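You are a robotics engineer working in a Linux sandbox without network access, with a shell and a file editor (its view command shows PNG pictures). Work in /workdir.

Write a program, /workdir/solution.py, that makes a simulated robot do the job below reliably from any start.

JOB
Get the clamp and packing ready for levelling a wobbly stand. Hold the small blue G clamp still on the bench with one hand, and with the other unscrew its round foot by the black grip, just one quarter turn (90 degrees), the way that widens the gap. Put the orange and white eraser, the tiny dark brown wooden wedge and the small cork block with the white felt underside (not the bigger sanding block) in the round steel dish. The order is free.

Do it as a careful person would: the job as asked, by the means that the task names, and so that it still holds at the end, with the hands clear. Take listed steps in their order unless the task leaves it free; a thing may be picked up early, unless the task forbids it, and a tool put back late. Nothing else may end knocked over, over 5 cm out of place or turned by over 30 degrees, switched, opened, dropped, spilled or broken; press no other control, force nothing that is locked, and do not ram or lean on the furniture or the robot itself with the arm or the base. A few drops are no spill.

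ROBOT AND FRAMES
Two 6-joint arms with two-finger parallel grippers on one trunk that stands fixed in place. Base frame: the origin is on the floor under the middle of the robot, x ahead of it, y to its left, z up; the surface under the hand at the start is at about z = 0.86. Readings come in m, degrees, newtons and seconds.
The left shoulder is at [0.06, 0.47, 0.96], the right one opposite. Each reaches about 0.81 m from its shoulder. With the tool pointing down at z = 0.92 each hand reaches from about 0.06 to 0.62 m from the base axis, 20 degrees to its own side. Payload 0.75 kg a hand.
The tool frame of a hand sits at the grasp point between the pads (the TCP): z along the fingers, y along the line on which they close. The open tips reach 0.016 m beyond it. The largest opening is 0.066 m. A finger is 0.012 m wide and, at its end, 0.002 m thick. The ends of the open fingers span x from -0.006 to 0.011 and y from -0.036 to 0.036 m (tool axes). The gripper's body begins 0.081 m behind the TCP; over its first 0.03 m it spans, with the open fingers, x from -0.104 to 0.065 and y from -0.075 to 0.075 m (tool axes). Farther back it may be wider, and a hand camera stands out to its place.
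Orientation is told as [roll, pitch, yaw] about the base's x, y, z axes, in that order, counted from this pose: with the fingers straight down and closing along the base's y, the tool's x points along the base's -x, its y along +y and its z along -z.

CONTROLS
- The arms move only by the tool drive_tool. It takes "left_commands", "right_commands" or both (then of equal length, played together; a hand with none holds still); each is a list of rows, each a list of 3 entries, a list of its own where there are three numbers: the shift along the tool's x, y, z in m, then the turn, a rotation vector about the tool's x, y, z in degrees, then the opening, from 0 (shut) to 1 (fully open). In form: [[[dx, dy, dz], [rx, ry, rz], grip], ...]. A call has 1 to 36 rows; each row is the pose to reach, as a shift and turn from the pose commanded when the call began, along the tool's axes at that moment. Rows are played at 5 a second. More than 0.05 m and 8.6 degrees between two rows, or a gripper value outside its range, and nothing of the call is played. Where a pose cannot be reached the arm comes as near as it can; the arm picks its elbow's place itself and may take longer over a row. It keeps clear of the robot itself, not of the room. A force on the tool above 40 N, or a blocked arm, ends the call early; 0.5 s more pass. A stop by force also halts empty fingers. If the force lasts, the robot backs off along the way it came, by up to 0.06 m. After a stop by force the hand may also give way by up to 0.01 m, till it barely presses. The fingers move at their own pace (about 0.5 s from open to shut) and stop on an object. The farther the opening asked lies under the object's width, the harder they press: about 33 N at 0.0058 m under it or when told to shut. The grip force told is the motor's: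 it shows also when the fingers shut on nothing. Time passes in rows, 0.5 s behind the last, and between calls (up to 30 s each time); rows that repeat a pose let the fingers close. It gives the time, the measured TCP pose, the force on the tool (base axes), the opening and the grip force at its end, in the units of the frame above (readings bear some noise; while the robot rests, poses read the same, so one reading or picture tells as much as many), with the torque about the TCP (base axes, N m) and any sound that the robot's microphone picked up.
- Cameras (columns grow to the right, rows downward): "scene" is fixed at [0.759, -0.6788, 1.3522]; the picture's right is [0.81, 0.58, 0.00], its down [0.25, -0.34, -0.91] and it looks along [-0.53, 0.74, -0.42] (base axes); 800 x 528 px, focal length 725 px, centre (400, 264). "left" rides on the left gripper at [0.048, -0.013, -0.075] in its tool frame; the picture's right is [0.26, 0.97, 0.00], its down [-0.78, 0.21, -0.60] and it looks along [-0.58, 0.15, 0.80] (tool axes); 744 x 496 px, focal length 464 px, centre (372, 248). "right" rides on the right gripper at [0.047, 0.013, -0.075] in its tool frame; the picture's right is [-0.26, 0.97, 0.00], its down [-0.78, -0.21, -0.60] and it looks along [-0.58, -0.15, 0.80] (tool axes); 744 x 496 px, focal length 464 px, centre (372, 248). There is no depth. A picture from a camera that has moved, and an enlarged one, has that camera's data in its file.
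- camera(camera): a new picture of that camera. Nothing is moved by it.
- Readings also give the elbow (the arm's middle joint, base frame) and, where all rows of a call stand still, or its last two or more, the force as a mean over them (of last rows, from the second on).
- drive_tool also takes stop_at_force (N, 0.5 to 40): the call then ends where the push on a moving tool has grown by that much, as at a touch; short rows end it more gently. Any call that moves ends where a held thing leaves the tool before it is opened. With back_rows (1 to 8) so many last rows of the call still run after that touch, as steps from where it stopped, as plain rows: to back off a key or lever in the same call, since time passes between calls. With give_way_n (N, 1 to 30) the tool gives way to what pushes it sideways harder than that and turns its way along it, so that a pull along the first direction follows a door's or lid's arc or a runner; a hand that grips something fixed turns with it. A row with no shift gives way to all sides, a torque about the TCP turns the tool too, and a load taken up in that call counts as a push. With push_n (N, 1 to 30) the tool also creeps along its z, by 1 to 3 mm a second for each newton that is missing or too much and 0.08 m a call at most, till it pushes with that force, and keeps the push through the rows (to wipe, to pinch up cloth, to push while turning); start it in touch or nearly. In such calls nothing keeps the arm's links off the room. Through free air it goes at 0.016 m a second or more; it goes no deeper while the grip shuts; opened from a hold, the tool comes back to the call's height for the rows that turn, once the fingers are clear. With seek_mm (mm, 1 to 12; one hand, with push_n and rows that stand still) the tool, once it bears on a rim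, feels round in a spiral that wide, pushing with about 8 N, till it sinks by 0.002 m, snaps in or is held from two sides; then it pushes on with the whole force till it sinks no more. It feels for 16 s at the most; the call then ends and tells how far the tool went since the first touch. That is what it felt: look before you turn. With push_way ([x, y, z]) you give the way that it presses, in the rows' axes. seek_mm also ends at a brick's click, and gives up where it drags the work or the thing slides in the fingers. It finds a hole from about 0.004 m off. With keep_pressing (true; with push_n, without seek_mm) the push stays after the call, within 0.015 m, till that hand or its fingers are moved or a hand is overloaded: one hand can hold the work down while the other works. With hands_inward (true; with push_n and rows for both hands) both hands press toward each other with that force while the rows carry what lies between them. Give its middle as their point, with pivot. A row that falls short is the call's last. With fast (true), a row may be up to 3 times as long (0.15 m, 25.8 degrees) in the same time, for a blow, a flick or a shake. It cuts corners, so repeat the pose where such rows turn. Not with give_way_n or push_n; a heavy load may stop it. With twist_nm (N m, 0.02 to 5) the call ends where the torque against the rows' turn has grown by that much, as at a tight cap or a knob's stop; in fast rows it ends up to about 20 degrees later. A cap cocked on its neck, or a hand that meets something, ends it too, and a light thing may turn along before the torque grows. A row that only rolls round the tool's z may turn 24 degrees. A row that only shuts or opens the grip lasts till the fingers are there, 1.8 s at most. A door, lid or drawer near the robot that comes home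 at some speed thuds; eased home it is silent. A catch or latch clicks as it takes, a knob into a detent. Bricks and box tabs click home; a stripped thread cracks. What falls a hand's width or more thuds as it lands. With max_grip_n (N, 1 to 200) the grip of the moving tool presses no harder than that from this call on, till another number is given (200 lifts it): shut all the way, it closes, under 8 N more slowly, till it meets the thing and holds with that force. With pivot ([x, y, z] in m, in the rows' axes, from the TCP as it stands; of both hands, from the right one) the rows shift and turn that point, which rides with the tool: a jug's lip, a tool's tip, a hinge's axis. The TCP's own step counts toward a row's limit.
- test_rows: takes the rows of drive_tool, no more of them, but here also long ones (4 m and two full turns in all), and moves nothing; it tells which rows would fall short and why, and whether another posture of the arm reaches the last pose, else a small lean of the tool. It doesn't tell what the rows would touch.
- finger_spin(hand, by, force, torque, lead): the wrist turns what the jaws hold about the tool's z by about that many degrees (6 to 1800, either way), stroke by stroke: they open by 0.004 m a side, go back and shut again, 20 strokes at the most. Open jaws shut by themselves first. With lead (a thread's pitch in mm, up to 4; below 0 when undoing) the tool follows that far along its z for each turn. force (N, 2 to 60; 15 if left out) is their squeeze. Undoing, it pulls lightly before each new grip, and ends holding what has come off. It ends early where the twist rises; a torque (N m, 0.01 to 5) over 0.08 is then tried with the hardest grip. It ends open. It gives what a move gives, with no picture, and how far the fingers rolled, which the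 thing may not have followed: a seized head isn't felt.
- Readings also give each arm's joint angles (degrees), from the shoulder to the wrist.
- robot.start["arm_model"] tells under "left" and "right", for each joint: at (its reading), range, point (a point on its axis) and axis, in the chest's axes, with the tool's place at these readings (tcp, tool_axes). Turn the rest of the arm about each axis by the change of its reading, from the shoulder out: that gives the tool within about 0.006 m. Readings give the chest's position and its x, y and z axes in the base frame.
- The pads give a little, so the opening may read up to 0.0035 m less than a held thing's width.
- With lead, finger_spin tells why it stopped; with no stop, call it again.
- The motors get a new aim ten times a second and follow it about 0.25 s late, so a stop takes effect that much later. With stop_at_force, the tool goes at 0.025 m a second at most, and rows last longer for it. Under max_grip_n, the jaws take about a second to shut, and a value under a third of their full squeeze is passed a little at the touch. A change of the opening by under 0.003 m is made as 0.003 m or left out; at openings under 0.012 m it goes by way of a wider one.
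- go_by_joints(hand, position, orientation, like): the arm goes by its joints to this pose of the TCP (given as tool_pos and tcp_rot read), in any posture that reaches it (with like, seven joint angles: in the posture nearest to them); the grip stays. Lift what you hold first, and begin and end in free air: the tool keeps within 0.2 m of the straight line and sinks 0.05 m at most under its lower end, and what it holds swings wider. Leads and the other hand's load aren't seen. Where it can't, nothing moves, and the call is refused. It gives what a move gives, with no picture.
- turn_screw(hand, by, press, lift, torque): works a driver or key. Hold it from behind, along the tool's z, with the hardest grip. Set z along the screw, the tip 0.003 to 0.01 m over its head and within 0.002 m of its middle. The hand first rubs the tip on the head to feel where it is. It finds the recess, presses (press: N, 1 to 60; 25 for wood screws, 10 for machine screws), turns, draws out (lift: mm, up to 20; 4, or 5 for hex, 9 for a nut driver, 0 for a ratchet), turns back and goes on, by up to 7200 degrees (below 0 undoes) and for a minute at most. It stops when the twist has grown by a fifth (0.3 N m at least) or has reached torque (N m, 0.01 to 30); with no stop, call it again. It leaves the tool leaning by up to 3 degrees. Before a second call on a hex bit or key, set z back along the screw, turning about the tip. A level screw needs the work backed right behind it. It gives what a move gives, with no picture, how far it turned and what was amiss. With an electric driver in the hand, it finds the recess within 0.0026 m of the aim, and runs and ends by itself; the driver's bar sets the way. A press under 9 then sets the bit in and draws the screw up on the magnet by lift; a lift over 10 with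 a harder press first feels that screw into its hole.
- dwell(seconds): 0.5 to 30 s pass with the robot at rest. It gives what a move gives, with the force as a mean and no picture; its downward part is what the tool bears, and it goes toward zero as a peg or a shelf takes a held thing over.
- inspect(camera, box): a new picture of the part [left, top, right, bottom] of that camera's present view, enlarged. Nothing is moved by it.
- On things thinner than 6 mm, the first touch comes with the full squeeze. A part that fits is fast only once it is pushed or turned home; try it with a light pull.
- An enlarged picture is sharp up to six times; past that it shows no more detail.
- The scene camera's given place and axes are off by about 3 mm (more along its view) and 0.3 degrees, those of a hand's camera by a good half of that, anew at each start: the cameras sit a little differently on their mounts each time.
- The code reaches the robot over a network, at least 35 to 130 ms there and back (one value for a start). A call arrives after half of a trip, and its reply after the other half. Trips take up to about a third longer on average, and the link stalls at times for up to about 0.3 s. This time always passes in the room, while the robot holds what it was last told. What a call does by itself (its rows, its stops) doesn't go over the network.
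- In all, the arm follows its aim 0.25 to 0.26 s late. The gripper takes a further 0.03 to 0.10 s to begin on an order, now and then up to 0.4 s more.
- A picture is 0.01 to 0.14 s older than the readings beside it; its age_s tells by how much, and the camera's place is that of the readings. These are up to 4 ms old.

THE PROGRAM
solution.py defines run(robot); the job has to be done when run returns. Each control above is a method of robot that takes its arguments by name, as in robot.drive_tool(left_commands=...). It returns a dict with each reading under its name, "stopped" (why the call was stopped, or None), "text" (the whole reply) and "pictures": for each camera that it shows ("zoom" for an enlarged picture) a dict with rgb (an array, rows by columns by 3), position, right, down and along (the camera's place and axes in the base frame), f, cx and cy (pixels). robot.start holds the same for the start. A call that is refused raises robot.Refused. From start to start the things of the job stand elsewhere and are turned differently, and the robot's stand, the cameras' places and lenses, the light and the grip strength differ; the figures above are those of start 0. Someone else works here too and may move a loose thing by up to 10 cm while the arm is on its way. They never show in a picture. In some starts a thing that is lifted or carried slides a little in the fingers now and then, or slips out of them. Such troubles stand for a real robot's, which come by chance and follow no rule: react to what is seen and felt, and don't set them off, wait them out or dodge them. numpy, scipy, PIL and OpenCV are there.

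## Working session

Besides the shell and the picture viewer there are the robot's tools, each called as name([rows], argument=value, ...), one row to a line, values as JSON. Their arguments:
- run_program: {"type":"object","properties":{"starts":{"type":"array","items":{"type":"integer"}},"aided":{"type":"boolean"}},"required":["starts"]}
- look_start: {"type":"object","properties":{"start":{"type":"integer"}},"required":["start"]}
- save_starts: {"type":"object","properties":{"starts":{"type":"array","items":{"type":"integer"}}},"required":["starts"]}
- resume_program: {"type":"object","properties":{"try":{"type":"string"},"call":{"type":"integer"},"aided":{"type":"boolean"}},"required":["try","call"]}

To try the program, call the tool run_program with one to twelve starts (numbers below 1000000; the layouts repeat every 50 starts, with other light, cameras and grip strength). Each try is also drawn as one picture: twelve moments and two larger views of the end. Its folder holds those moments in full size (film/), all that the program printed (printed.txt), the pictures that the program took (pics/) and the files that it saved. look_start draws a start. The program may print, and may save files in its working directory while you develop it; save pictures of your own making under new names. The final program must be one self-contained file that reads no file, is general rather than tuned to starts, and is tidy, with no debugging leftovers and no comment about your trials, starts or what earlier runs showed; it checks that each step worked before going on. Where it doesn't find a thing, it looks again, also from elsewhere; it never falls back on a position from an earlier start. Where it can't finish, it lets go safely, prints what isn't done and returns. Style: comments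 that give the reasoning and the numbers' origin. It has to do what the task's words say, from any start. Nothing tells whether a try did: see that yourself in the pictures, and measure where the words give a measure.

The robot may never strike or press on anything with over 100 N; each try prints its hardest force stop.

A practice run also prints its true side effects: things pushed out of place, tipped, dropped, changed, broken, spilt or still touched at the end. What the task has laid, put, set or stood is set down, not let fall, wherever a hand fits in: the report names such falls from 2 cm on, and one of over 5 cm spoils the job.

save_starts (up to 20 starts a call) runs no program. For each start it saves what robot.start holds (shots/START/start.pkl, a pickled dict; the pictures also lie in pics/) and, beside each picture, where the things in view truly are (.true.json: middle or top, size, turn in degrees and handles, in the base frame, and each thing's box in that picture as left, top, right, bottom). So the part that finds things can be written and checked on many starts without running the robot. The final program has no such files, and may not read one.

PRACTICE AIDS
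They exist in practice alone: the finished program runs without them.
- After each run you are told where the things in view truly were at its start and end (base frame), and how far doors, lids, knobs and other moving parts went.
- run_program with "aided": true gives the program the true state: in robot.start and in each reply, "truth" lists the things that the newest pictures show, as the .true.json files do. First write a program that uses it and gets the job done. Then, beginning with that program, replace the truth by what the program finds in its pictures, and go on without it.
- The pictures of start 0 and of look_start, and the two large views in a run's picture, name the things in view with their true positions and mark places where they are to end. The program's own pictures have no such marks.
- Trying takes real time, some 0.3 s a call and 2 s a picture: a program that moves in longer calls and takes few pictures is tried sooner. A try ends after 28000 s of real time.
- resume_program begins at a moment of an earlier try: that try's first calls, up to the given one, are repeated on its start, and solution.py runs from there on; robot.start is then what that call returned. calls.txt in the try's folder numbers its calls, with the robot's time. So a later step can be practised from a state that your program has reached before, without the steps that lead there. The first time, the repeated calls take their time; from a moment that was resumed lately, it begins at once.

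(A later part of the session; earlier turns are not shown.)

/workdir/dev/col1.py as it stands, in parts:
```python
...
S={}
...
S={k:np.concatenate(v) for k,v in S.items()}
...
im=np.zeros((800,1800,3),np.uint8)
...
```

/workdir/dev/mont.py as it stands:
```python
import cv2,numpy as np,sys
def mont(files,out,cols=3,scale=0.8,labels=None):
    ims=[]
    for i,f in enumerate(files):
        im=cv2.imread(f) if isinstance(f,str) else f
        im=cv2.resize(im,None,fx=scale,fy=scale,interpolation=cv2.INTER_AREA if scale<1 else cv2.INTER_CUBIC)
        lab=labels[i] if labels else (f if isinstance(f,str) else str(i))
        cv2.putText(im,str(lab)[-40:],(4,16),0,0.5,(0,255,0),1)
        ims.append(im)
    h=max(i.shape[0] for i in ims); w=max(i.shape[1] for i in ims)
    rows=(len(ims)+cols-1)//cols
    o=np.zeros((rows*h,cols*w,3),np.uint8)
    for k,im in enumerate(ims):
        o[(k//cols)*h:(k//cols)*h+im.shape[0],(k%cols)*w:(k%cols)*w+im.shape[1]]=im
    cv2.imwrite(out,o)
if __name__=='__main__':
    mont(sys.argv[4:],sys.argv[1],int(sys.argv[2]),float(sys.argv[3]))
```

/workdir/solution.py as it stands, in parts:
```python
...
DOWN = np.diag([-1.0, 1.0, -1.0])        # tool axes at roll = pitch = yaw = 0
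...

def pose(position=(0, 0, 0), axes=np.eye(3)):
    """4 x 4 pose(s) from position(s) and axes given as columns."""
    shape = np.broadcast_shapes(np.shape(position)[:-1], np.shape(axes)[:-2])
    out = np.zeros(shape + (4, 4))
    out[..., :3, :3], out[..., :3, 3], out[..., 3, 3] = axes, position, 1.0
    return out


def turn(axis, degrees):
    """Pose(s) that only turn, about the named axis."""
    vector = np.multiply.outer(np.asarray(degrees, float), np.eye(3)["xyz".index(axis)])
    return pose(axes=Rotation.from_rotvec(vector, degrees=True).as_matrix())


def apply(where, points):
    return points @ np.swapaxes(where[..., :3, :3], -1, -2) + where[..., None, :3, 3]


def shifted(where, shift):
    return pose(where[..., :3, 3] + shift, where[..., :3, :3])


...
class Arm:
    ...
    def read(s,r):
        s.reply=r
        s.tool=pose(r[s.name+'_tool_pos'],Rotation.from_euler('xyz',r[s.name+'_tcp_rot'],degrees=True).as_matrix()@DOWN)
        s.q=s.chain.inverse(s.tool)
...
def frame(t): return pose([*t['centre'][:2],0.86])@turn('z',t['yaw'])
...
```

View /workdir/v/a.jpg

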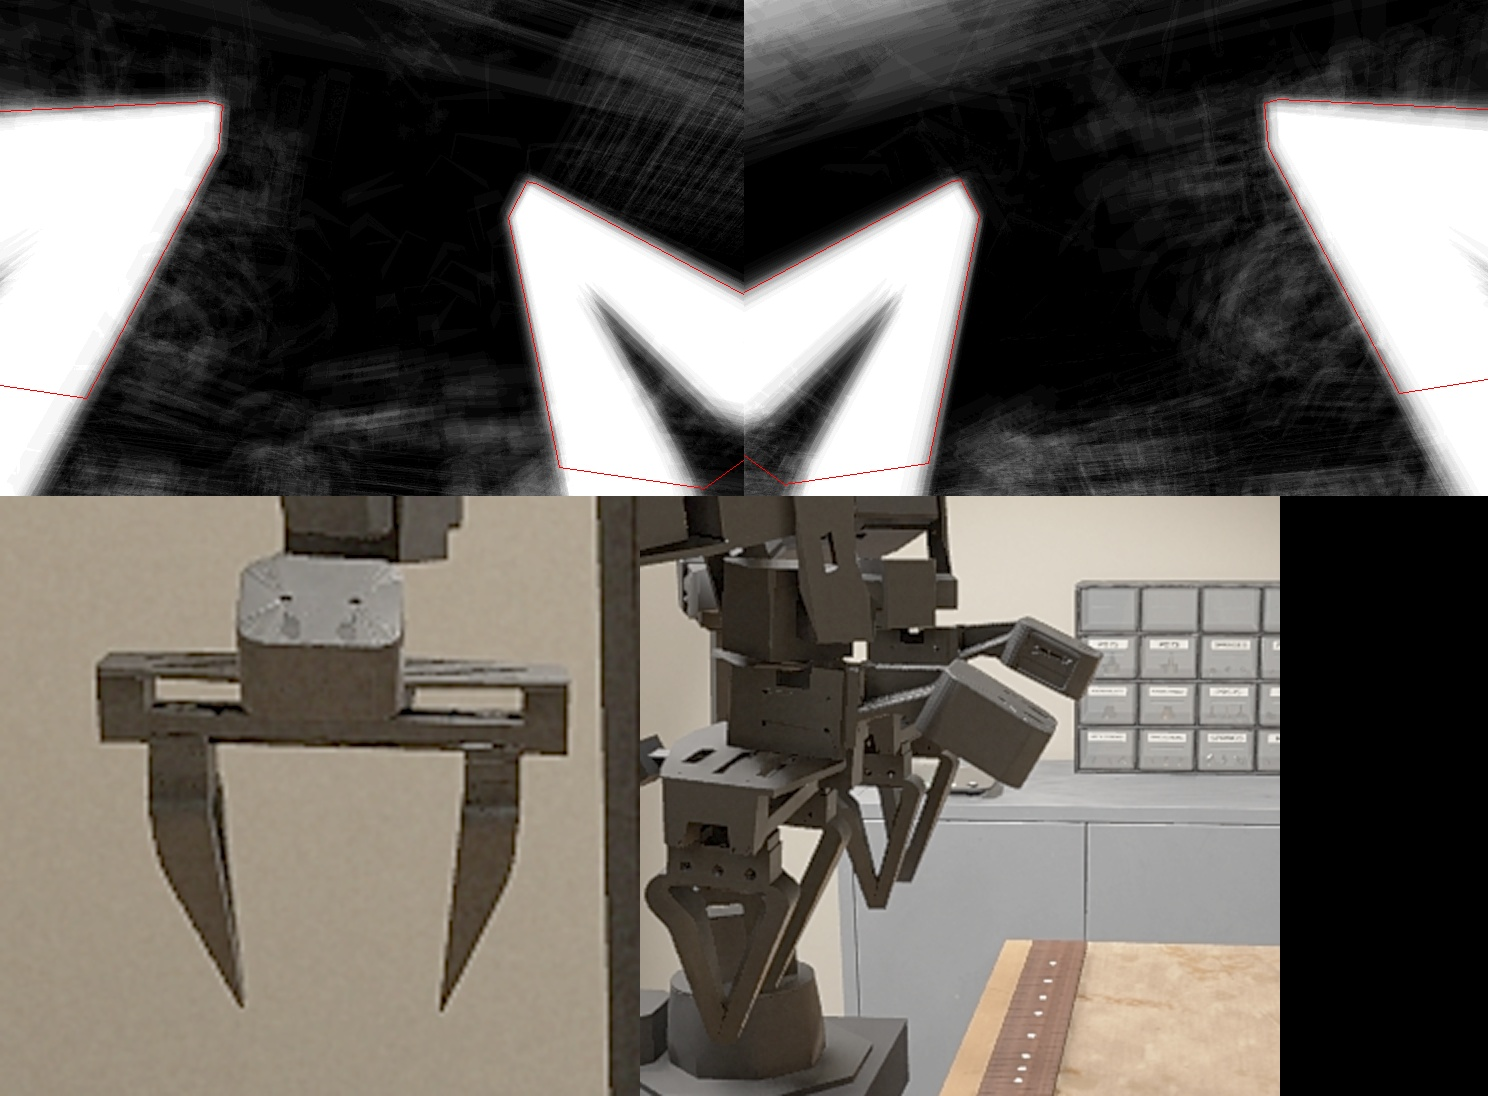

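```bash
cd /workdir; cat > src/20_shapes.py <<'E'
# ---------------------------------------------------------------------- shapes
# Sizes were measured on the things and are written in mm. A thing is a set of convex parts;
# its frame has the origin under its middle, x along its length and z up.
BENCH = 0.86                             # height of the bench top


class Part:
    """A convex piece: its corners, drawn in by the radius of its rounded edges."""

    def __init__(self, material, corners, rounding=0.0):
        self.material = material
        self.corners, self.rounding = np.asarray(corners, float) / 1000, rounding / 1000


def box(material, x, y, z, rounding=0.0):
    sides = [(low + rounding, high - rounding) for low, high in (x, y, z)]
    return Part(material, list(itertools.product(*sides)), rounding)


def ring(radius, z, n=40):
    a = np.arange(n) * 2 * np.pi / n
    return np.stack([radius * np.cos(a), radius * np.sin(a), np.full(n, z)], 1)


class Shape:
    """The first part is the one that is searched for by its colour. `rests` are the turns that
    put the shape on its other sides, as it may lie after a fall."""

    def __init__(self, name, parts, rests=()):
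        self.name, self.parts = name, parts
        self.corners = np.concatenate([
            p.corners + p.rounding * np.sign(p.corners - p.corners.mean(0)) for p in parts])
        self.rests = [np.eye(4)]
        for rest in rests:
            turned = apply(rest, self.corners)
            low, high = turned.min(0), turned.max(0)
            self.rests.append(shifted(rest, -np.r_[(low + high)[:2] / 2, low[2]]))


# The screw's axis runs along the clamp's x; the grip is an octagonal prism on it.
GRIP_MIDDLE = np.array([0.116, -0.025, 0.012])
GRIP_WIDTH = 0.022                       # across the flats


def grip_part(degrees=0.0):
    a = np.radians(degrees + 22.5 + 45 * np.arange(8))
    radius = 11 / np.cos(np.pi / 8)
    return Part("black", [[x, -25 + radius * np.cos(b), 12 + radius * np.sin(b)]
                          for x in (93.5, 138.5) for b in a])


CLAMP = Shape("clamp", [box("blue", (-54, 54), (20, 36), (0, 24), 2.5),       # back
                        box("blue", (30, 54), (-36, 20), (0, 24), 2.5),       # nut
                        box("blue", (-54, -38), (-36, 20), (0, 24), 2.5),     # fixed jaw
                        grip_part()])
ERASER = Shape("eraser", [box("orange", (-29, 9), (-11.2, 11.2), (0, 12.2), 0.5),
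                          box("white", (9, 31), (-11, 11), (0, 12), 1.5)],
               [turn("x", 90)])
WEDGE = Shape("wedge", [Part("mahogany", [[x, y, z] for y in (-10, 10) for x, z in
                                          ((-22, 0), (22, 0), (22, 4), (-22, 20))])],
              [turn("x", 90), turn("x", -90), turn("y", 160), turn("y", -90)])
BLOCK = Shape("cork block", [box("cork", (-30, 30), (-22.5, 22.5), (4, 32), 3),
                             box("white", (-30, 30), (-22.5, 22.5), (0, 4), 0.5)],
              [turn("x", 180), turn("x", 90), turn("y", 90)])
# The dish's outside mirrors the bench, so only its grey opening is looked for.
DISH_RIM, DISH_HEIGHT = 0.075, 0.042
DISH = Shape("dish", [Part("steel", ring(1000 * DISH_RIM, 1000 * DISH_HEIGHT - 1))])


def finger_parts(gap):
    """The two claw-shaped fingers in the tool frame, at this opening (m)."""
    sections = ((16, -2, 8.5, 0, 2), (-35, -18, 17.5, 5, 31), (-55, -24, 21, 7, 33))
    return [Part("black", [[x, side * (500 * gap + y), z] for z, x0, x1, y0, y1 in sections
                           for x in (x0, x1) for y in (y0, y1)]) for side in (-1, 1)]


E
cat > src/30_vision.py <<'E'
# ---------------------------------------------------------------------- vision
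# A colour is told by three numbers from the logarithms of R, G and B, each counted from the
# bench's own colour in the same picture, which takes out exposure and colour cast.
COLOUR_AXES = np.array([[1, 0, -1],              # warmth
                        [-1, 2, -1],             # yellow against red
                        [1 / 3, 1 / 3, 1 / 3]], np.float32)      # brightness
WOOD = np.array([0.42, 0.03])            # the bench's usual warmth and yellowness
#COLOURS
GREYS = ("white", "steel", "black")      # these overlap, so they are not told from each other


def likelihood(colours, material):
    total = 0.0
    for weight, *numbers in COLOURS[material]:
        (w, y, b), spread, (y_on_w, b_on_w) = numbers[:3], numbers[3:6], numbers[6:]
        warm = colours[..., 0] - w
        misfit = ((warm / spread[0]) ** 2
                  + ((colours[..., 1] - y - y_on_w * warm) / spread[1]) ** 2
                  + ((colours[..., 2] - b - b_on_w * warm) / spread[2]) ** 2)
        # Student's tails: a strange light lowers the likelihood without ruling the material out.
        total = total + weight / float(np.prod(spread)) * (1 + misfit / 7) ** -5
    return total


class View:
    """A picture, its camera's pose in the base frame, and the pixels that are covered."""

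    def __init__(self, picture):
        self.f, self.centre = picture["f"], np.array([picture["cx"], picture["cy"]]) - 0.5
        axes = np.array([picture["right"], picture["down"], picture["along"]]).T
        self.camera = pose(picture["position"], Rotation.from_matrix(axes).as_matrix())
        smooth = cv2.GaussianBlur(picture["rgb"].astype(np.float32), (0, 0), 0.8)
        self.colours = np.log(smooth + 8) @ COLOUR_AXES.T      # + 8 keeps dark grain small
        self.size = np.array(self.colours.shape[1::-1])
        self.covered = np.zeros(self.colours.shape[:2], np.uint8)
        sample = self.colours[::4, ::4].reshape(-1, 3)
        wood = np.r_[WOOD, np.percentile(sample[:, 2], 70)]
        for width in (2.5, 1.5, 1.0):    # home in on the commonest wood colour
            near = (np.abs(sample - wood) < width * np.array([0.07, 0.035, 0.35])).all(1)
            if near.sum() > 200:
                wood = np.median(sample[near], 0)
        self.colours -= wood.astype(np.float32)
        self.shares, self.likelihoods = {}, None

    def share(self, material):
        """For each pixel the chance that it shows this material."""
        if material not in self.shares:
            if self.likelihoods is None:
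                soft = cv2.GaussianBlur(self.colours, (0, 0), 1.0)
                self.likelihoods = {m: likelihood(soft, m) for m in COLOURS}
            rivals = [m for m in COLOURS if m == material or not (m in GREYS and material in GREYS)]
            total = sum(self.likelihoods[m] for m in rivals) + ANY_COLOUR
            self.shares[material] = (self.likelihoods[material] / total).astype(np.float32)
        return self.shares[material]

    def pixels(self, points):
        """Pixels of points given in the camera's frame."""
        return points[..., :2] / np.maximum(points[..., 2:], 0.005) * self.f + self.centre

    def project(self, points):
        return self.pixels(apply(inv(self.camera), np.atleast_2d(points)))

    def on_level(self, pixels, z):
        """Where the pixels' rays meet the height z; NaN if they don't."""
        flat = (np.atleast_2d(pixels) - self.centre) / self.f
        rays = np.c_[flat, np.ones(len(flat))] @ self.camera[:3, :3].T
        length = (z - self.camera[2, 3]) / np.where(rays[:, 2] < -0.03, rays[:, 2], np.nan)
        return self.camera[:3, 3] + rays * length[:, None]

    def hull(self, part, in_camera):
        return cv2.convexHull(self.pixels(apply(in_camera, part.corners)).astype(np.float32))[:, 0]

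    def cover(self, parts, in_camera, margin=5):
        """Mark the pixels behind these parts, and a margin, as telling nothing."""
        for part in parts:
            hull = self.hull(part, in_camera).astype(np.int32)
            cv2.fillConvexPoly(self.covered, hull, 1)
            cv2.polylines(self.covered, [hull], True, 1, 2 * margin + 1)

    def sample(self, image, pixels, outside=0.0):
        at = pixels.astype(np.float32)
        return cv2.remap(image, at[..., 0], at[..., 1], cv2.INTER_LINEAR, borderValue=outside)


def outline(view, parts, in_camera, count=140):
    """Points spread along the parts' common outline: their places on the model, outward
    normals in the picture, the parts' rounding and materials."""
    hulls = []
    for part in parts:
        at = view.pixels(apply(in_camera, part.corners)).astype(np.float32)
        order = cv2.convexHull(at, returnPoints=False)[:, 0]
        along = np.roll(at[order], -1, 0) - at[order]
        lengths = np.maximum(norm(along, axis=1), 1e-6)
        hulls.append((order, at[order], lengths, along[:, ::-1] * [1, -1] / lengths[:, None]))
    spacing = sum(h[2].sum() for h in hulls) / count
    radii = [p.rounding * view.f / max(apply(in_camera, p.corners)[:, 2].mean(), 0.005)
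             for p in parts]
    found = []
    for i, (part, (order, _, lengths, normals)) in enumerate(zip(parts, hulls)):
        ends = np.cumsum(lengths)
        way = np.arange(spacing / 2, ends[-1], spacing)
        edge = np.searchsorted(ends, way)
        s = 1 - ((ends[edge] - way) / lengths[edge])[:, None]
        points = part.corners[order[edge]] * (1 - s) + part.corners[np.roll(order, -1)[edge]] * s
        beside = view.pixels(apply(in_camera, points)) + normals[edge] * (radii[i] + 1.5)
        free = np.ones(len(way), bool)
        for j, (_, corners, _, outward) in enumerate(hulls):
            if j != i:
                free &= ((beside[:, None] - corners) * outward).sum(-1).max(1) > radii[j] + 0.5
        found.append((points[free], normals[edge][free], np.full(free.sum(), part.rounding),
                      np.full(free.sum(), part.material)))
    return [np.concatenate(column) for column in zip(*found)]


def edges(view, at, normals, materials, reach):
    """For each outline point: how far out along its normal (px) the material ends, how clearly
    (0 to 1), and whether the place can be seen at all."""
    step, n, band = max(0.5, reach / 10), 10, 5
    ticks = np.arange(-n - band, n + band + 1)
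    rays = at[:, None] + normals[:, None] * (step * ticks)[:, None]
    lines = [rays + k * (normals[:, ::-1] * [1, -1])[:, None] for k in (-1.5, 0, 1.5)]
    colours = sum(view.sample(view.colours, l) for l in lines) / 3
    share = np.zeros(rays.shape[:2])
    for material in set(materials):
        rows = materials == material
        share[rows] = sum(view.sample(view.share(material), l[rows]) for l in lines) / 3
    covered = view.sample(view.covered, rays, 1) > 0
    covered = ndimage.maximum_filter1d(covered, 5, axis=1)[:, band:-band]
    # The material has to end there, and the colour has to change sharply.
    ends = ndimage.correlate1d(share, np.r_[np.ones(band), 0, -np.ones(band)] / band, axis=1)
    ends = np.maximum(ends[:, band:-band], 0) * ~covered
    change = norm(np.gradient(colours, axis=1) * [1, 1.5, 1], axis=-1)[:, band:-band]
    score = ends * change * np.exp(-0.5 * (ticks[band:-band] / n) ** 2)
    best = np.clip(score.argmax(1), 1, 2 * n - 1)
    rows = np.arange(len(at))
    a, b, c = (score[rows, best + k] for k in (-1, 0, 1))
    between = np.clip((a - c) / (2 * np.minimum(a - 2 * b + c, -1e-9)), -0.5, 0.5)
    return (best - n + between) * step, ends[rows, best], ~covered[:, n]


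def fit(view, parts, placing, start, prior, spread, reaches):
    """Lay the parts' outline on the picture's edges. placing(x) gives the parts' pose in the
    camera's frame; x is held to `prior` as firmly as `spread` says. Returns x, its covariance,
    the share of the visible outline that lies on an edge, and the share that is visible."""
    x, firmness = np.array(start, float), np.diag(1 / np.square(spread))
    nudges = np.diag(1e-4 * np.asarray(spread))
    for reach in reaches:
        points, normals, rounding, materials = outline(view, parts, placing(x))
        if len(points) < 10:
            return x, inv(firmness), 0.0, 0.0

        def places(y):
            seen = apply(placing(y), points)
            return view.pixels(seen) + normals * (rounding * view.f / seen[:, 2])[:, None]

        at = places(x)
        offset, clarity, visible = edges(view, at, normals, materials, reach)
        slopes = np.stack([((places(x + d) - at) * normals).sum(1) / d.sum() for d in nudges], 1)
        left = offset
        for tolerance in (reach, reach / 3, reach / 5):
            # Errors along one edge go together, so a point counts as if it were 3 px uncertain.
            weights = clarity / (1 + (left / max(tolerance, 0.8)) ** 2) ** 2 / 9
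            total = slopes.T @ (weights[:, None] * slopes) + firmness
            change = np.linalg.solve(total, slopes.T @ (weights * offset) + firmness @ (prior - x))
            left = offset - slopes @ change
        x = x + change
    on_edge = np.minimum(2 * clarity, 1) / (1 + (left / (0.6 * reach)) ** 4)
    return x, inv(total), float(on_edge[visible].sum() / max(visible.sum(), 1)), visible.mean()


E
cat > dev/build.py <<'E'
import glob,sys,json,os
def colours():
    C=json.load(open('/workdir/dev/colours.json'))
    s='''# Each material is a few clusters, measured on pictures of it in many lights. A row: weight;
# mean and spread of the three numbers; slopes of yellowness and brightness against warmth.
COLOURS = {
'''
    for k,rows in C.items():
        head=f'    "{k}": ['
        s+=head+(',\n'+' '*len(head)).join('('+', '.join('%g'%v for v in r)+')' for r in rows)+'],\n'
    return s+'}\nANY_COLOUR = 3.0                         # likelihood of all other materials together'
def text(files):
    return ''.join(open(f).read() for f in files).replace('#COLOURS',colours())
if __name__=='__main__':
    fs=sorted(glob.glob('/workdir/src/*.py'))
    open('/workdir/dev/lib.py','w').write(text(fs))
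    if len(sys.argv)>1:
        open('/workdir/solution.py','w').write(text(fs+[a for a in sys.argv[1:] if a!='final']))
E
cat > dev/gmm.py <<'E'
import numpy as np
def gmm(X,k,seed=0,floor=(0.025,0.012,0.08)):
    rng=np.random.default_rng(seed);X=X[rng.permutation(len(X))[:40000]].astype(float)
    o=np.argsort(X[:,2]-0.5*X[:,0]);r=np.zeros((len(X),k))
    for j,i in enumerate(np.array_split(o,k)): r[i,j]=1
    u=np.ones_like(r)
    for it in range(60):
        rows=[];L=[];U=[]
        for j in range(k):
            w=r[:,j]*u[:,j];m=w@X/w.sum();D=X-m;vw=w@D[:,0]**2
            a=(w*D[:,0])@D[:,1]/vw;b=(w*D[:,0])@D[:,2]/vw
            E=np.c_[D[:,0],D[:,1]-a*D[:,0],D[:,2]-b*D[:,0]];s=np.sqrt(w@E**2/r[:,j].sum()+np.square(floor))
            mis=((E/s)**2).sum(1);L.append(r[:,j].mean()/s.prod()*(1+mis/7)**-5);U.append(10/(7+mis))
            rows.append([round(r[:,j].mean(),2),*m.round(2),round(s[0],3),round(s[1],3),round(s[2],2),round(a,2),round(b,1)])
        L=np.array(L).T;r=L/L.sum(1,keepdims=True);u=np.array(U).T
    return [[float(v)+0.0 for v in r] for r in rows]
E
cat >> dev/col1.py <<'E'
from gmm import gmm
A=np.array([[1,1,0],[-1,1,0],[0,0,1.]]);C={}
for k,n,nm in (('bench',3,'wood'),('blue',2,'blue'),('black',1,'black'),('orange',1,'orange'),('white',1,'white'),('wedge',2,'mahogany'),('cork',2,'cork'),('steel',1,'steel')):
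    x=S[k]@A.T
    if k=='orange': x=x[x[:,0]>0.4]
    if k=='white': x=x[x[:,0]<-0.15]
    if k=='wedge': x=x[x[:,1]<-0.07]
    if k=='blue': x=x[x[:,0]<-0.35]
    if k=='cork': x=x[x[:,0]>0.08]
    if k=='black': x=x[x[:,2]<-0.4]
    C[nm]=gmm(x,n)
C['wood']=[[r[0]*3]+r[1:] for r in C['wood']]
json.dump(C,open('dev/colours.json','w'))
E
python3 dev/col1.py >/dev/null; python3 dev/build.py; grep -A16 "^COLOURS" dev/lib.py
cat > dev/data.py <<'E'
import sys,glob,pickle,json;sys.path.insert(0,'/workdir/dev')
from lib import *
from mont import mont
np.set_printoptions(suppress=True,linewidth=200,precision=3)
SH={'small G clamp':CLAMP,'steel parts dish':DISH,'eraser':ERASER,'mahogany wedge':WEDGE,'felt-faced cork rubbing block':BLOCK}
def tpose(t): return pose([*t['centre'][:2],BENCH])@turn('z',t['yaw'])
def toolof(r,h): return pose(r[h+'_tool_pos'],Rotation.from_euler('xyz',r[h+'_tcp_rot'],degrees=True).as_matrix()@DOWN)
def shot(s):
    T={}
    for c in ('scene','left','right'):
        for t in json.load(open(f'/workdir/shots/{s}/pics/000_{c}.true.json'))['things']: T[t['name']]=t
    return pickle.load(open(f'/workdir/shots/{s}/start.pkl','rb')),T
def draw(im,v,parts,M,col=(0,255,0)):
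    p,n,r,m=outline(v,parts,M,300);q=apply(M,p);u=v.pixels(q)+n*(r*v.f/q[:,2])[:,None]
    for a in u:
        if 0<=a[0]<im.shape[1]-1 and 0<=a[1]<im.shape[0]-1: cv2.circle(im,(int(a[0]*16),int(a[1]*16)),12,col,-1,cv2.LINE_AA,4)
def bgr(p): return np.ascontiguousarray(p['rgb'][...,::-1])
def sharemap(v):
    col=dict(blue=(255,0,0),black=(120,0,120),orange=(0,140,255),white=(255,255,255),mahogany=(0,0,255),cork=(0,255,0),steel=(120,120,0))
    return np.clip(sum(v.share(k)[...,None]*np.array(c) for k,c in col.items()),0,255).astype(np.uint8)
E
python3 - <<'E'
import sys;sys.path.insert(0,'dev')
from data import *
import time
L=pickle.load(open('runs/005_start13/log.pkl','rb'));ims=[]
P=[e[3]['pictures'][e[1]] for e in L if e[0]=='cam' and 'far' not in e[2]]
for p in P:
    t=time.time();v=View(p);s=sharemap(v);ims+=[bgr(p),s]
print(time.time()-t,[k for k in L[-1][3]])
mont(ims,'v/a.jpg',4,0.6)
E
```

```text
COLOURS = {
    "wood": [(0.12, 0.14, 0.02, -0.23, 0.074, 0.024, 0.15, 0.06, -0.7),
             (2.79, 0, 0, -0.01, 0.041, 0.02, 0.11, -0.14, -2.2),
             (0.12, -0.1, 0.1, 0.2, 0.044, 0.024, 0.09, 0.35, -0.1)],
    "blue": [(0.48, -0.84, -0.31, -0.97, 0.184, 0.041, 0.17, 0.1, -0.1),
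             (0.52, -0.86, -0.23, -0.27, 0.159, 0.032, 0.17, 0.12, 0.6)],
    "black": [(1, -0.19, -0.06, -1.09, 0.164, 0.029, 0.26, 0.08, -1)],
    "orange": [(1, 0.74, 0.13, -0.35, 0.225, 0.074, 0.2, 0.19, -1.2)],
    "white": [(1, -0.33, -0.03, 0.26, 0.064, 0.021, 0.14, -0.05, -2.6)],
    "mahogany": [(0.42, 0.42, -0.16, -1.18, 0.119, 0.034, 0.13, 0.08, -1.3),
                 (0.58, 0.09, -0.16, -0.35, 0.062, 0.029, 0.11, 0.03, -1.6)],
    "cork": [(0.53, 0.43, 0.12, -0.73, 0.124, 0.033, 0.17, 0.18, -1.5),
             (0.47, 0.17, 0.07, -0.12, 0.053, 0.025, 0.12, 0.21, -1.8)],
    "steel": [(1, -0.27, -0.03, -0.32, 0.077, 0.025, 0.24, 0.13, -3.2)],
}
ANY_COLOUR = 3.0                         # likelihood of all other materials together
GREYS = ("white", "steel", "black")      # these overlap, so they are not told from each other
0.07334113121032715 ['stopped', 'text', 'taken', 'truth', 'pictures']
```

View /workdir/v/a.jpg

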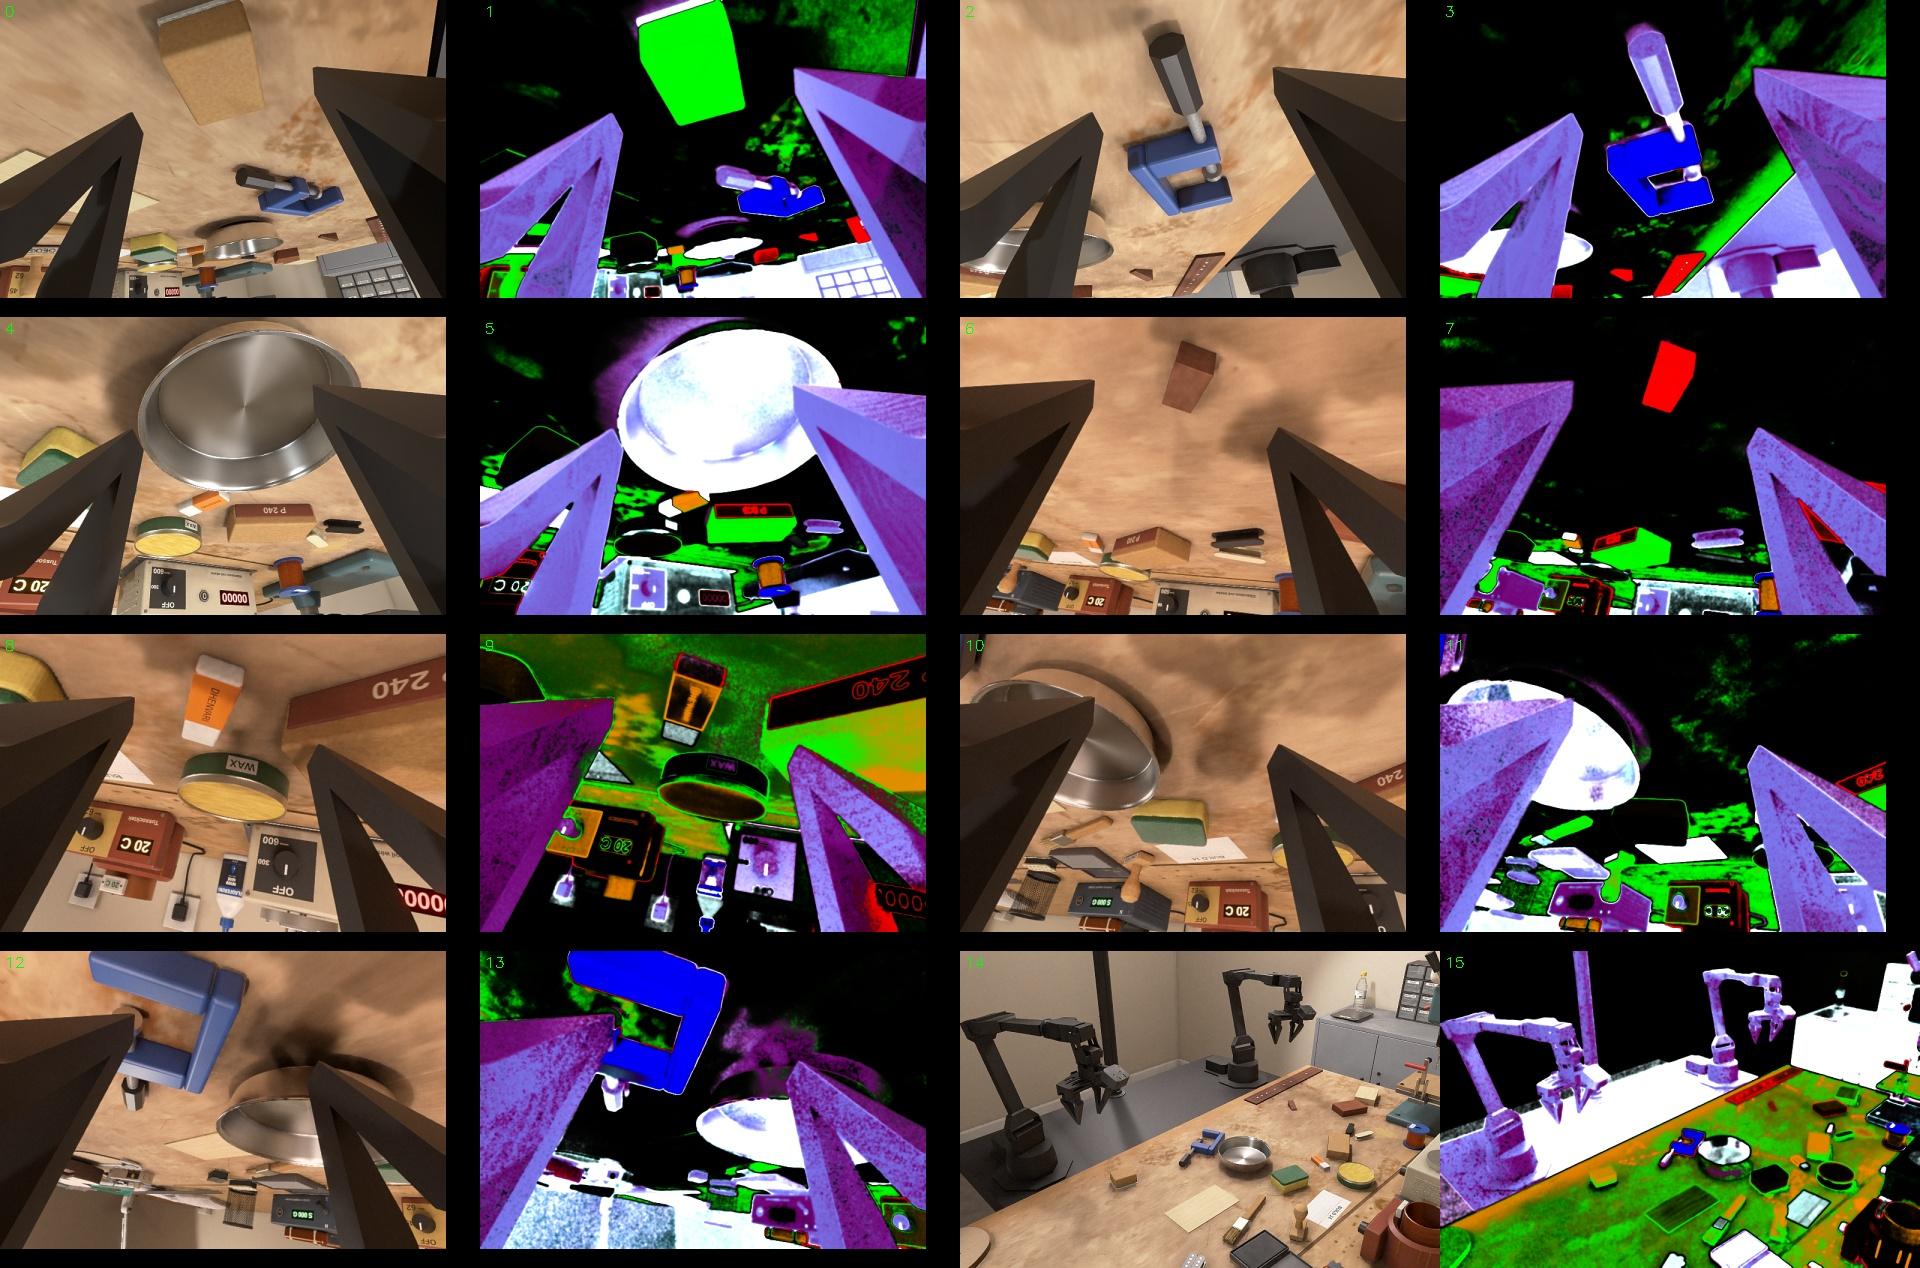

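```bash
cd /workdir; ls -la . src dev runs v | head -150
```

```text
.:
total 48
drwxr-xr-x  9 agent agent 4096 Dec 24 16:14 .
drwxr-xr-x 22 root  root  4096 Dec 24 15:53 ..
drwxr-xr-x  2 agent agent 4096 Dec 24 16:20 dev
drwxr-xr-x  2 agent agent 4096 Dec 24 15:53 pics
drwxr-xr-x 10 agent agent 4096 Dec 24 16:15 runs
drwxr-xr-x 37 agent agent 4096 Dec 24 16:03 shots
-rw-r--r--  1 agent agent 8970 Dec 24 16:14 solution.py
drwxr-xr-x  2 agent agent 4096 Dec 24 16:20 src
drwxr-xr-x  3 agent agent 4096 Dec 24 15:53 start0
drwxr-xr-x  2 agent agent 4096 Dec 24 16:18 v

dev:
total 104
drwxr-xr-x 2 agent agent  4096 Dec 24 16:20 .
drwxr-xr-x 9 agent agent  4096 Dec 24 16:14 ..
-rw-r--r-- 1 agent agent  1611 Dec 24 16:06 base0.py
-rw-r--r-- 1 agent agent   905 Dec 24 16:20 build.py
-rw-r--r-- 1 agent agent  1883 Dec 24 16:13 col0.py
-rw-r--r-- 1 agent agent  2927 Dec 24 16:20 col1.py
-rw-r--r-- 1 agent agent   856 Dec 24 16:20 colours.json
-rw-r--r-- 1 agent agent  1304 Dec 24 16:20 data.py
-rw-r--r-- 1 agent agent  4660 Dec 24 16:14 exp_arm.py
-rw-r--r-- 1 agent agent  1630 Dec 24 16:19 fitfinger.py
-rw-r--r-- 1 agent agent  1265 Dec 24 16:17 fitlag.py
-rw-r--r-- 1 agent agent   511 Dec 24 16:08 g0.py
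-rw-r--r-- 1 agent agent   944 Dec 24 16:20 gmm.py
-rw-r--r-- 1 agent agent  1063 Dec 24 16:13 kin.py
-rw-r--r-- 1 agent agent 18370 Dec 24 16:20 lib.py
-rw-r--r-- 1 agent agent   823 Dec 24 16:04 mont.py
-rw-r--r-- 1 agent agent   256 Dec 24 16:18 mount_left.npy
-rw-r--r-- 1 agent agent   256 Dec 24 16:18 mount_right.npy
-rw-r--r-- 1 agent agent  8970 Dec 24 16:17 s005.py

runs:
total 40
drwxr-xr-x 10 agent agent 4096 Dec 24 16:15 .
drwxr-xr-x  9 agent agent 4096 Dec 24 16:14 ..
drwxr-xr-x  4 agent agent 4096 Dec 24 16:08 003_start0
drwxr-xr-x  4 agent agent 4096 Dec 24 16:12 004_start5
drwxr-xr-x  4 agent agent 4096 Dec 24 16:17 005_start0
drwxr-xr-x  4 agent agent 4096 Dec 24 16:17 005_start13
drwxr-xr-x  4 agent agent 4096 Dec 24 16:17 005_start20
drwxr-xr-x  4 agent agent 4096 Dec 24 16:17 005_start3
drwxr-xr-x  4 agent agent 4096 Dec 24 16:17 005_start6
drwxr-xr-x  4 agent agent 4096 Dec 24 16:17 005_start8

src:
total 36
drwxr-xr-x 2 agent agent 4096 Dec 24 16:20 .
drwxr-xr-x 9 agent agent 4096 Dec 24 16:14 ..
-rw-r--r-- 1 agent agent  155 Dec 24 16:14 00_head.py
-rw-r--r-- 1 agent agent 4155 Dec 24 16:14 10_kin.py
-rw-r--r-- 1 agent agent 3561 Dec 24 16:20 20_shapes.py
-rw-r--r-- 1 agent agent 9280 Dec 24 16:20 30_vision.py

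v:
total 4536
drwxr-xr-x 2 agent agent   4096 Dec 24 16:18 .
drwxr-xr-x 9 agent agent   4096 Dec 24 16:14 ..
-rw-r--r-- 1 agent agent 824487 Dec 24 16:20 a.jpg
-rw-r--r-- 1 agent agent 115609 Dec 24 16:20 a.png
-rw-r--r-- 1 agent agent 871737 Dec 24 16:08 b.jpg
-rw-r--r-- 1 agent agent 543558 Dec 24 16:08 c.jpg
-rw-r--r-- 1 agent agent  73607 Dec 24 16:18 f_left.png
-rw-r--r-- 1 agent agent  70679 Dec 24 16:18 f_right.png
-rw-r--r-- 1 agent agent 724099 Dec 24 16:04 m1.jpg
-rw-r--r-- 1 agent agent 724742 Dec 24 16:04 m2.jpg
-rw-r--r-- 1 agent agent 674898 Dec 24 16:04 m3.jpg
```

```bash
cd /workdir; cat src/00_head.py src/10_kin.py src/20_shapes.py
```

```text
import itertools

import cv2
import numpy as np
from numpy.linalg import inv, norm
from scipy import ndimage
from scipy.spatial.transform import Rotation

# ------------------------------------------------------------------ kinematics
DOWN = np.diag([-1.0, 1.0, -1.0])        # tool axes at roll = pitch = yaw = 0
UP = np.array([0.0, 0.0, 1.0])
# Tool axes in the last link's frame, whose x runs along the fingers.
TOOL_IN_LINK = np.array([[0.0, 0, 1], [0, 1, 0], [-1, 0, 0]])


def pose(position=(0, 0, 0), axes=np.eye(3)):
    """4 x 4 pose(s) from position(s) and axes given as columns."""
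    shape = np.broadcast_shapes(np.shape(position)[:-1], np.shape(axes)[:-2])
    out = np.zeros(shape + (4, 4))
    out[..., :3, :3], out[..., :3, 3], out[..., 3, 3] = axes, position, 1.0
    return out


def turn(axis, degrees):
    """Pose(s) that only turn, about the named axis."""
    vector = np.multiply.outer(np.asarray(degrees, float), np.eye(3)["xyz".index(axis)])
    return pose(axes=Rotation.from_rotvec(vector, degrees=True).as_matrix())


def apply(where, points):
    return points @ np.swapaxes(where[..., :3, :3], -1, -2) + where[..., None, :3, 3]


def shifted(where, shift):
    return pose(where[..., :3, 3] + shift, where[..., :3, :3])


def rotvec(axes):
    return Rotation.from_matrix(axes).as_rotvec(degrees=True)


def apart(a, b):
    """Distance (m) and angle (degrees) between two poses."""
    return norm(a[:3, 3] - b[:3, 3]), norm(rotvec(a[:3, :3] @ b[:3, :3].T))


def line(a, b, step=0.02, degrees=5.0):
    """Poses on the straight way from a (left out) to b."""
    distance, angle = apart(a, b)
    n = int(max(1, np.ceil(distance / step), np.ceil(angle / degrees)))
    s = np.arange(1, n + 1)[:, None] / n
    swing = Rotation.from_rotvec(s * rotvec(b[:3, :3] @ a[:3, :3].T), degrees=True)
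    return pose(a[:3, 3] + s * (b[:3, 3] - a[:3, 3]), swing.as_matrix() @ a[:3, :3])


class Chain:
    """One arm's closed-form kinematics, elbow up. Joints, in degrees: azimuth, rise of the
    upper arm, bend of the elbow, roll of the forearm, bend of the wrist, roll of the hand."""

    # Inside the ranges of arm_model, and clear of the stretched elbow and the straight
    # wrist, where a small step of the tool needs a large one of the joints.
    LOW = np.array([-100, 12, 14, -110, 14, -165])
    HIGH = np.array([100, 125, 150, 110, 120, 165])

    def __init__(self, model, chest):
        shoulder, elbow, wrist = np.array(model["point"])[[1, 3, 5]]
        self.shoulder = shoulder + chest
        self.upper, self.fore = norm(elbow - shoulder), norm(wrist - elbow)
        self.hand = norm(model["tcp"] - wrist)

    def forward(self, joints):
        q = np.radians(joints)
        upper = Rotation.from_euler("ZY", np.stack([q[..., 0], -q[..., 1]], -1))
        fore = Rotation.from_euler("ZY", np.stack([q[..., 0], q[..., 2] - q[..., 1]], -1))
        axes = (fore * Rotation.from_euler("XYX", q[..., 3:])).as_matrix() @ TOOL_IN_LINK
        wrist = self.shoulder + upper.apply([self.upper, 0, 0]) + fore.apply([self.fore, 0, 0])
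        return pose(wrist + self.hand * axes[..., 2], axes)

    def inverse(self, tool):
        """Joints for the pose(s); out of reach, the elbow comes out straight."""
        wrist = tool[..., :3, 3] - self.hand * tool[..., :3, 2] - self.shoulder
        span, a, b = norm(wrist, axis=-1), self.upper, self.fore
        azimuth = np.arctan2(wrist[..., 1], wrist[..., 0])
        bend = np.arccos(np.clip((span ** 2 - a * a - b * b) / (2 * a * b), -1, 1))
        rise = np.arcsin(wrist[..., 2] / span) + np.arctan2(b * np.sin(bend), a + b * np.cos(bend))
        fore = Rotation.from_euler("ZY", np.stack([azimuth, bend - rise], -1)).as_matrix()
        m = np.swapaxes(fore, -1, -2) @ tool[..., :3, :3] @ TOOL_IN_LINK.T
        return np.degrees(np.stack([azimuth, rise, bend,
                                    np.arctan2(m[..., 1, 0], -m[..., 2, 0]),
                                    np.arccos(np.clip(m[..., 0, 0], -1, 1)),
                                    np.arctan2(m[..., 0, 1], m[..., 0, 2])], -1))

    def slack(self, tool):
        """Degrees that the tightest joint has left at the pose(s); below 0: out of reach."""
        q = self.inverse(tool)
        return np.minimum(q - self.LOW, self.HIGH - q).min(-1)


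# ---------------------------------------------------------------------- shapes
# Sizes were measured on the things and are written in mm. A thing is a set of convex parts;
# its frame has the origin under its middle, x along its length and z up.
BENCH = 0.86                             # height of the bench top


class Part:
    """A convex piece: its corners, drawn in by the radius of its rounded edges."""

    def __init__(self, material, corners, rounding=0.0):
        self.material = material
        self.corners, self.rounding = np.asarray(corners, float) / 1000, rounding / 1000


def box(material, x, y, z, rounding=0.0):
    sides = [(low + rounding, high - rounding) for low, high in (x, y, z)]
    return Part(material, list(itertools.product(*sides)), rounding)


def ring(radius, z, n=40):
    a = np.arange(n) * 2 * np.pi / n
    return np.stack([radius * np.cos(a), radius * np.sin(a), np.full(n, z)], 1)


class Shape:
    """The first part is the one that is searched for by its colour. `rests` are the turns that
    put the shape on its other sides, as it may lie after a fall."""

    def __init__(self, name, parts, rests=()):
        self.name, self.parts = name, parts
        self.corners = np.concatenate([
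            p.corners + p.rounding * np.sign(p.corners - p.corners.mean(0)) for p in parts])
        self.rests = [np.eye(4)]
        for rest in rests:
            turned = apply(rest, self.corners)
            low, high = turned.min(0), turned.max(0)
            self.rests.append(shifted(rest, -np.r_[(low + high)[:2] / 2, low[2]]))


# The screw's axis runs along the clamp's x; the grip is an octagonal prism on it.
GRIP_MIDDLE = np.array([0.116, -0.025, 0.012])
GRIP_WIDTH = 0.022                       # across the flats


def grip_part(degrees=0.0):
    a = np.radians(degrees + 22.5 + 45 * np.arange(8))
    radius = 11 / np.cos(np.pi / 8)
    return Part("black", [[x, -25 + radius * np.cos(b), 12 + radius * np.sin(b)]
                          for x in (93.5, 138.5) for b in a])


CLAMP = Shape("clamp", [box("blue", (-54, 54), (20, 36), (0, 24), 2.5),       # back
                        box("blue", (30, 54), (-36, 20), (0, 24), 2.5),       # nut
                        box("blue", (-54, -38), (-36, 20), (0, 24), 2.5),     # fixed jaw
                        grip_part()])
ERASER = Shape("eraser", [box("orange", (-29, 9), (-11.2, 11.2), (0, 12.2), 0.5),
                          box("white", (9, 31), (-11, 11), (0, 12), 1.5)],
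               [turn("x", 90)])
WEDGE = Shape("wedge", [Part("mahogany", [[x, y, z] for y in (-10, 10) for x, z in
                                          ((-22, 0), (22, 0), (22, 4), (-22, 20))])],
              [turn("x", 90), turn("x", -90), turn("y", 160), turn("y", -90)])
BLOCK = Shape("cork block", [box("cork", (-30, 30), (-22.5, 22.5), (4, 32), 3),
                             box("white", (-30, 30), (-22.5, 22.5), (0, 4), 0.5)],
              [turn("x", 180), turn("x", 90), turn("y", 90)])
# The dish's outside mirrors the bench, so only its grey opening is looked for.
DISH_RIM, DISH_HEIGHT = 0.075, 0.042
DISH = Shape("dish", [Part("steel", ring(1000 * DISH_RIM, 1000 * DISH_HEIGHT - 1))])


def finger_parts(gap):
    """The two claw-shaped fingers in the tool frame, at this opening (m)."""
    sections = ((16, -2, 8.5, 0, 2), (-35, -18, 17.5, 5, 31), (-55, -24, 21, 7, 33))
    return [Part("black", [[x, side * (500 * gap + y), z] for z, x0, x1, y0, y1 in sections
                           for x in (x0, x1) for y in (y0, y1)]) for side in (-1, 1)]
```

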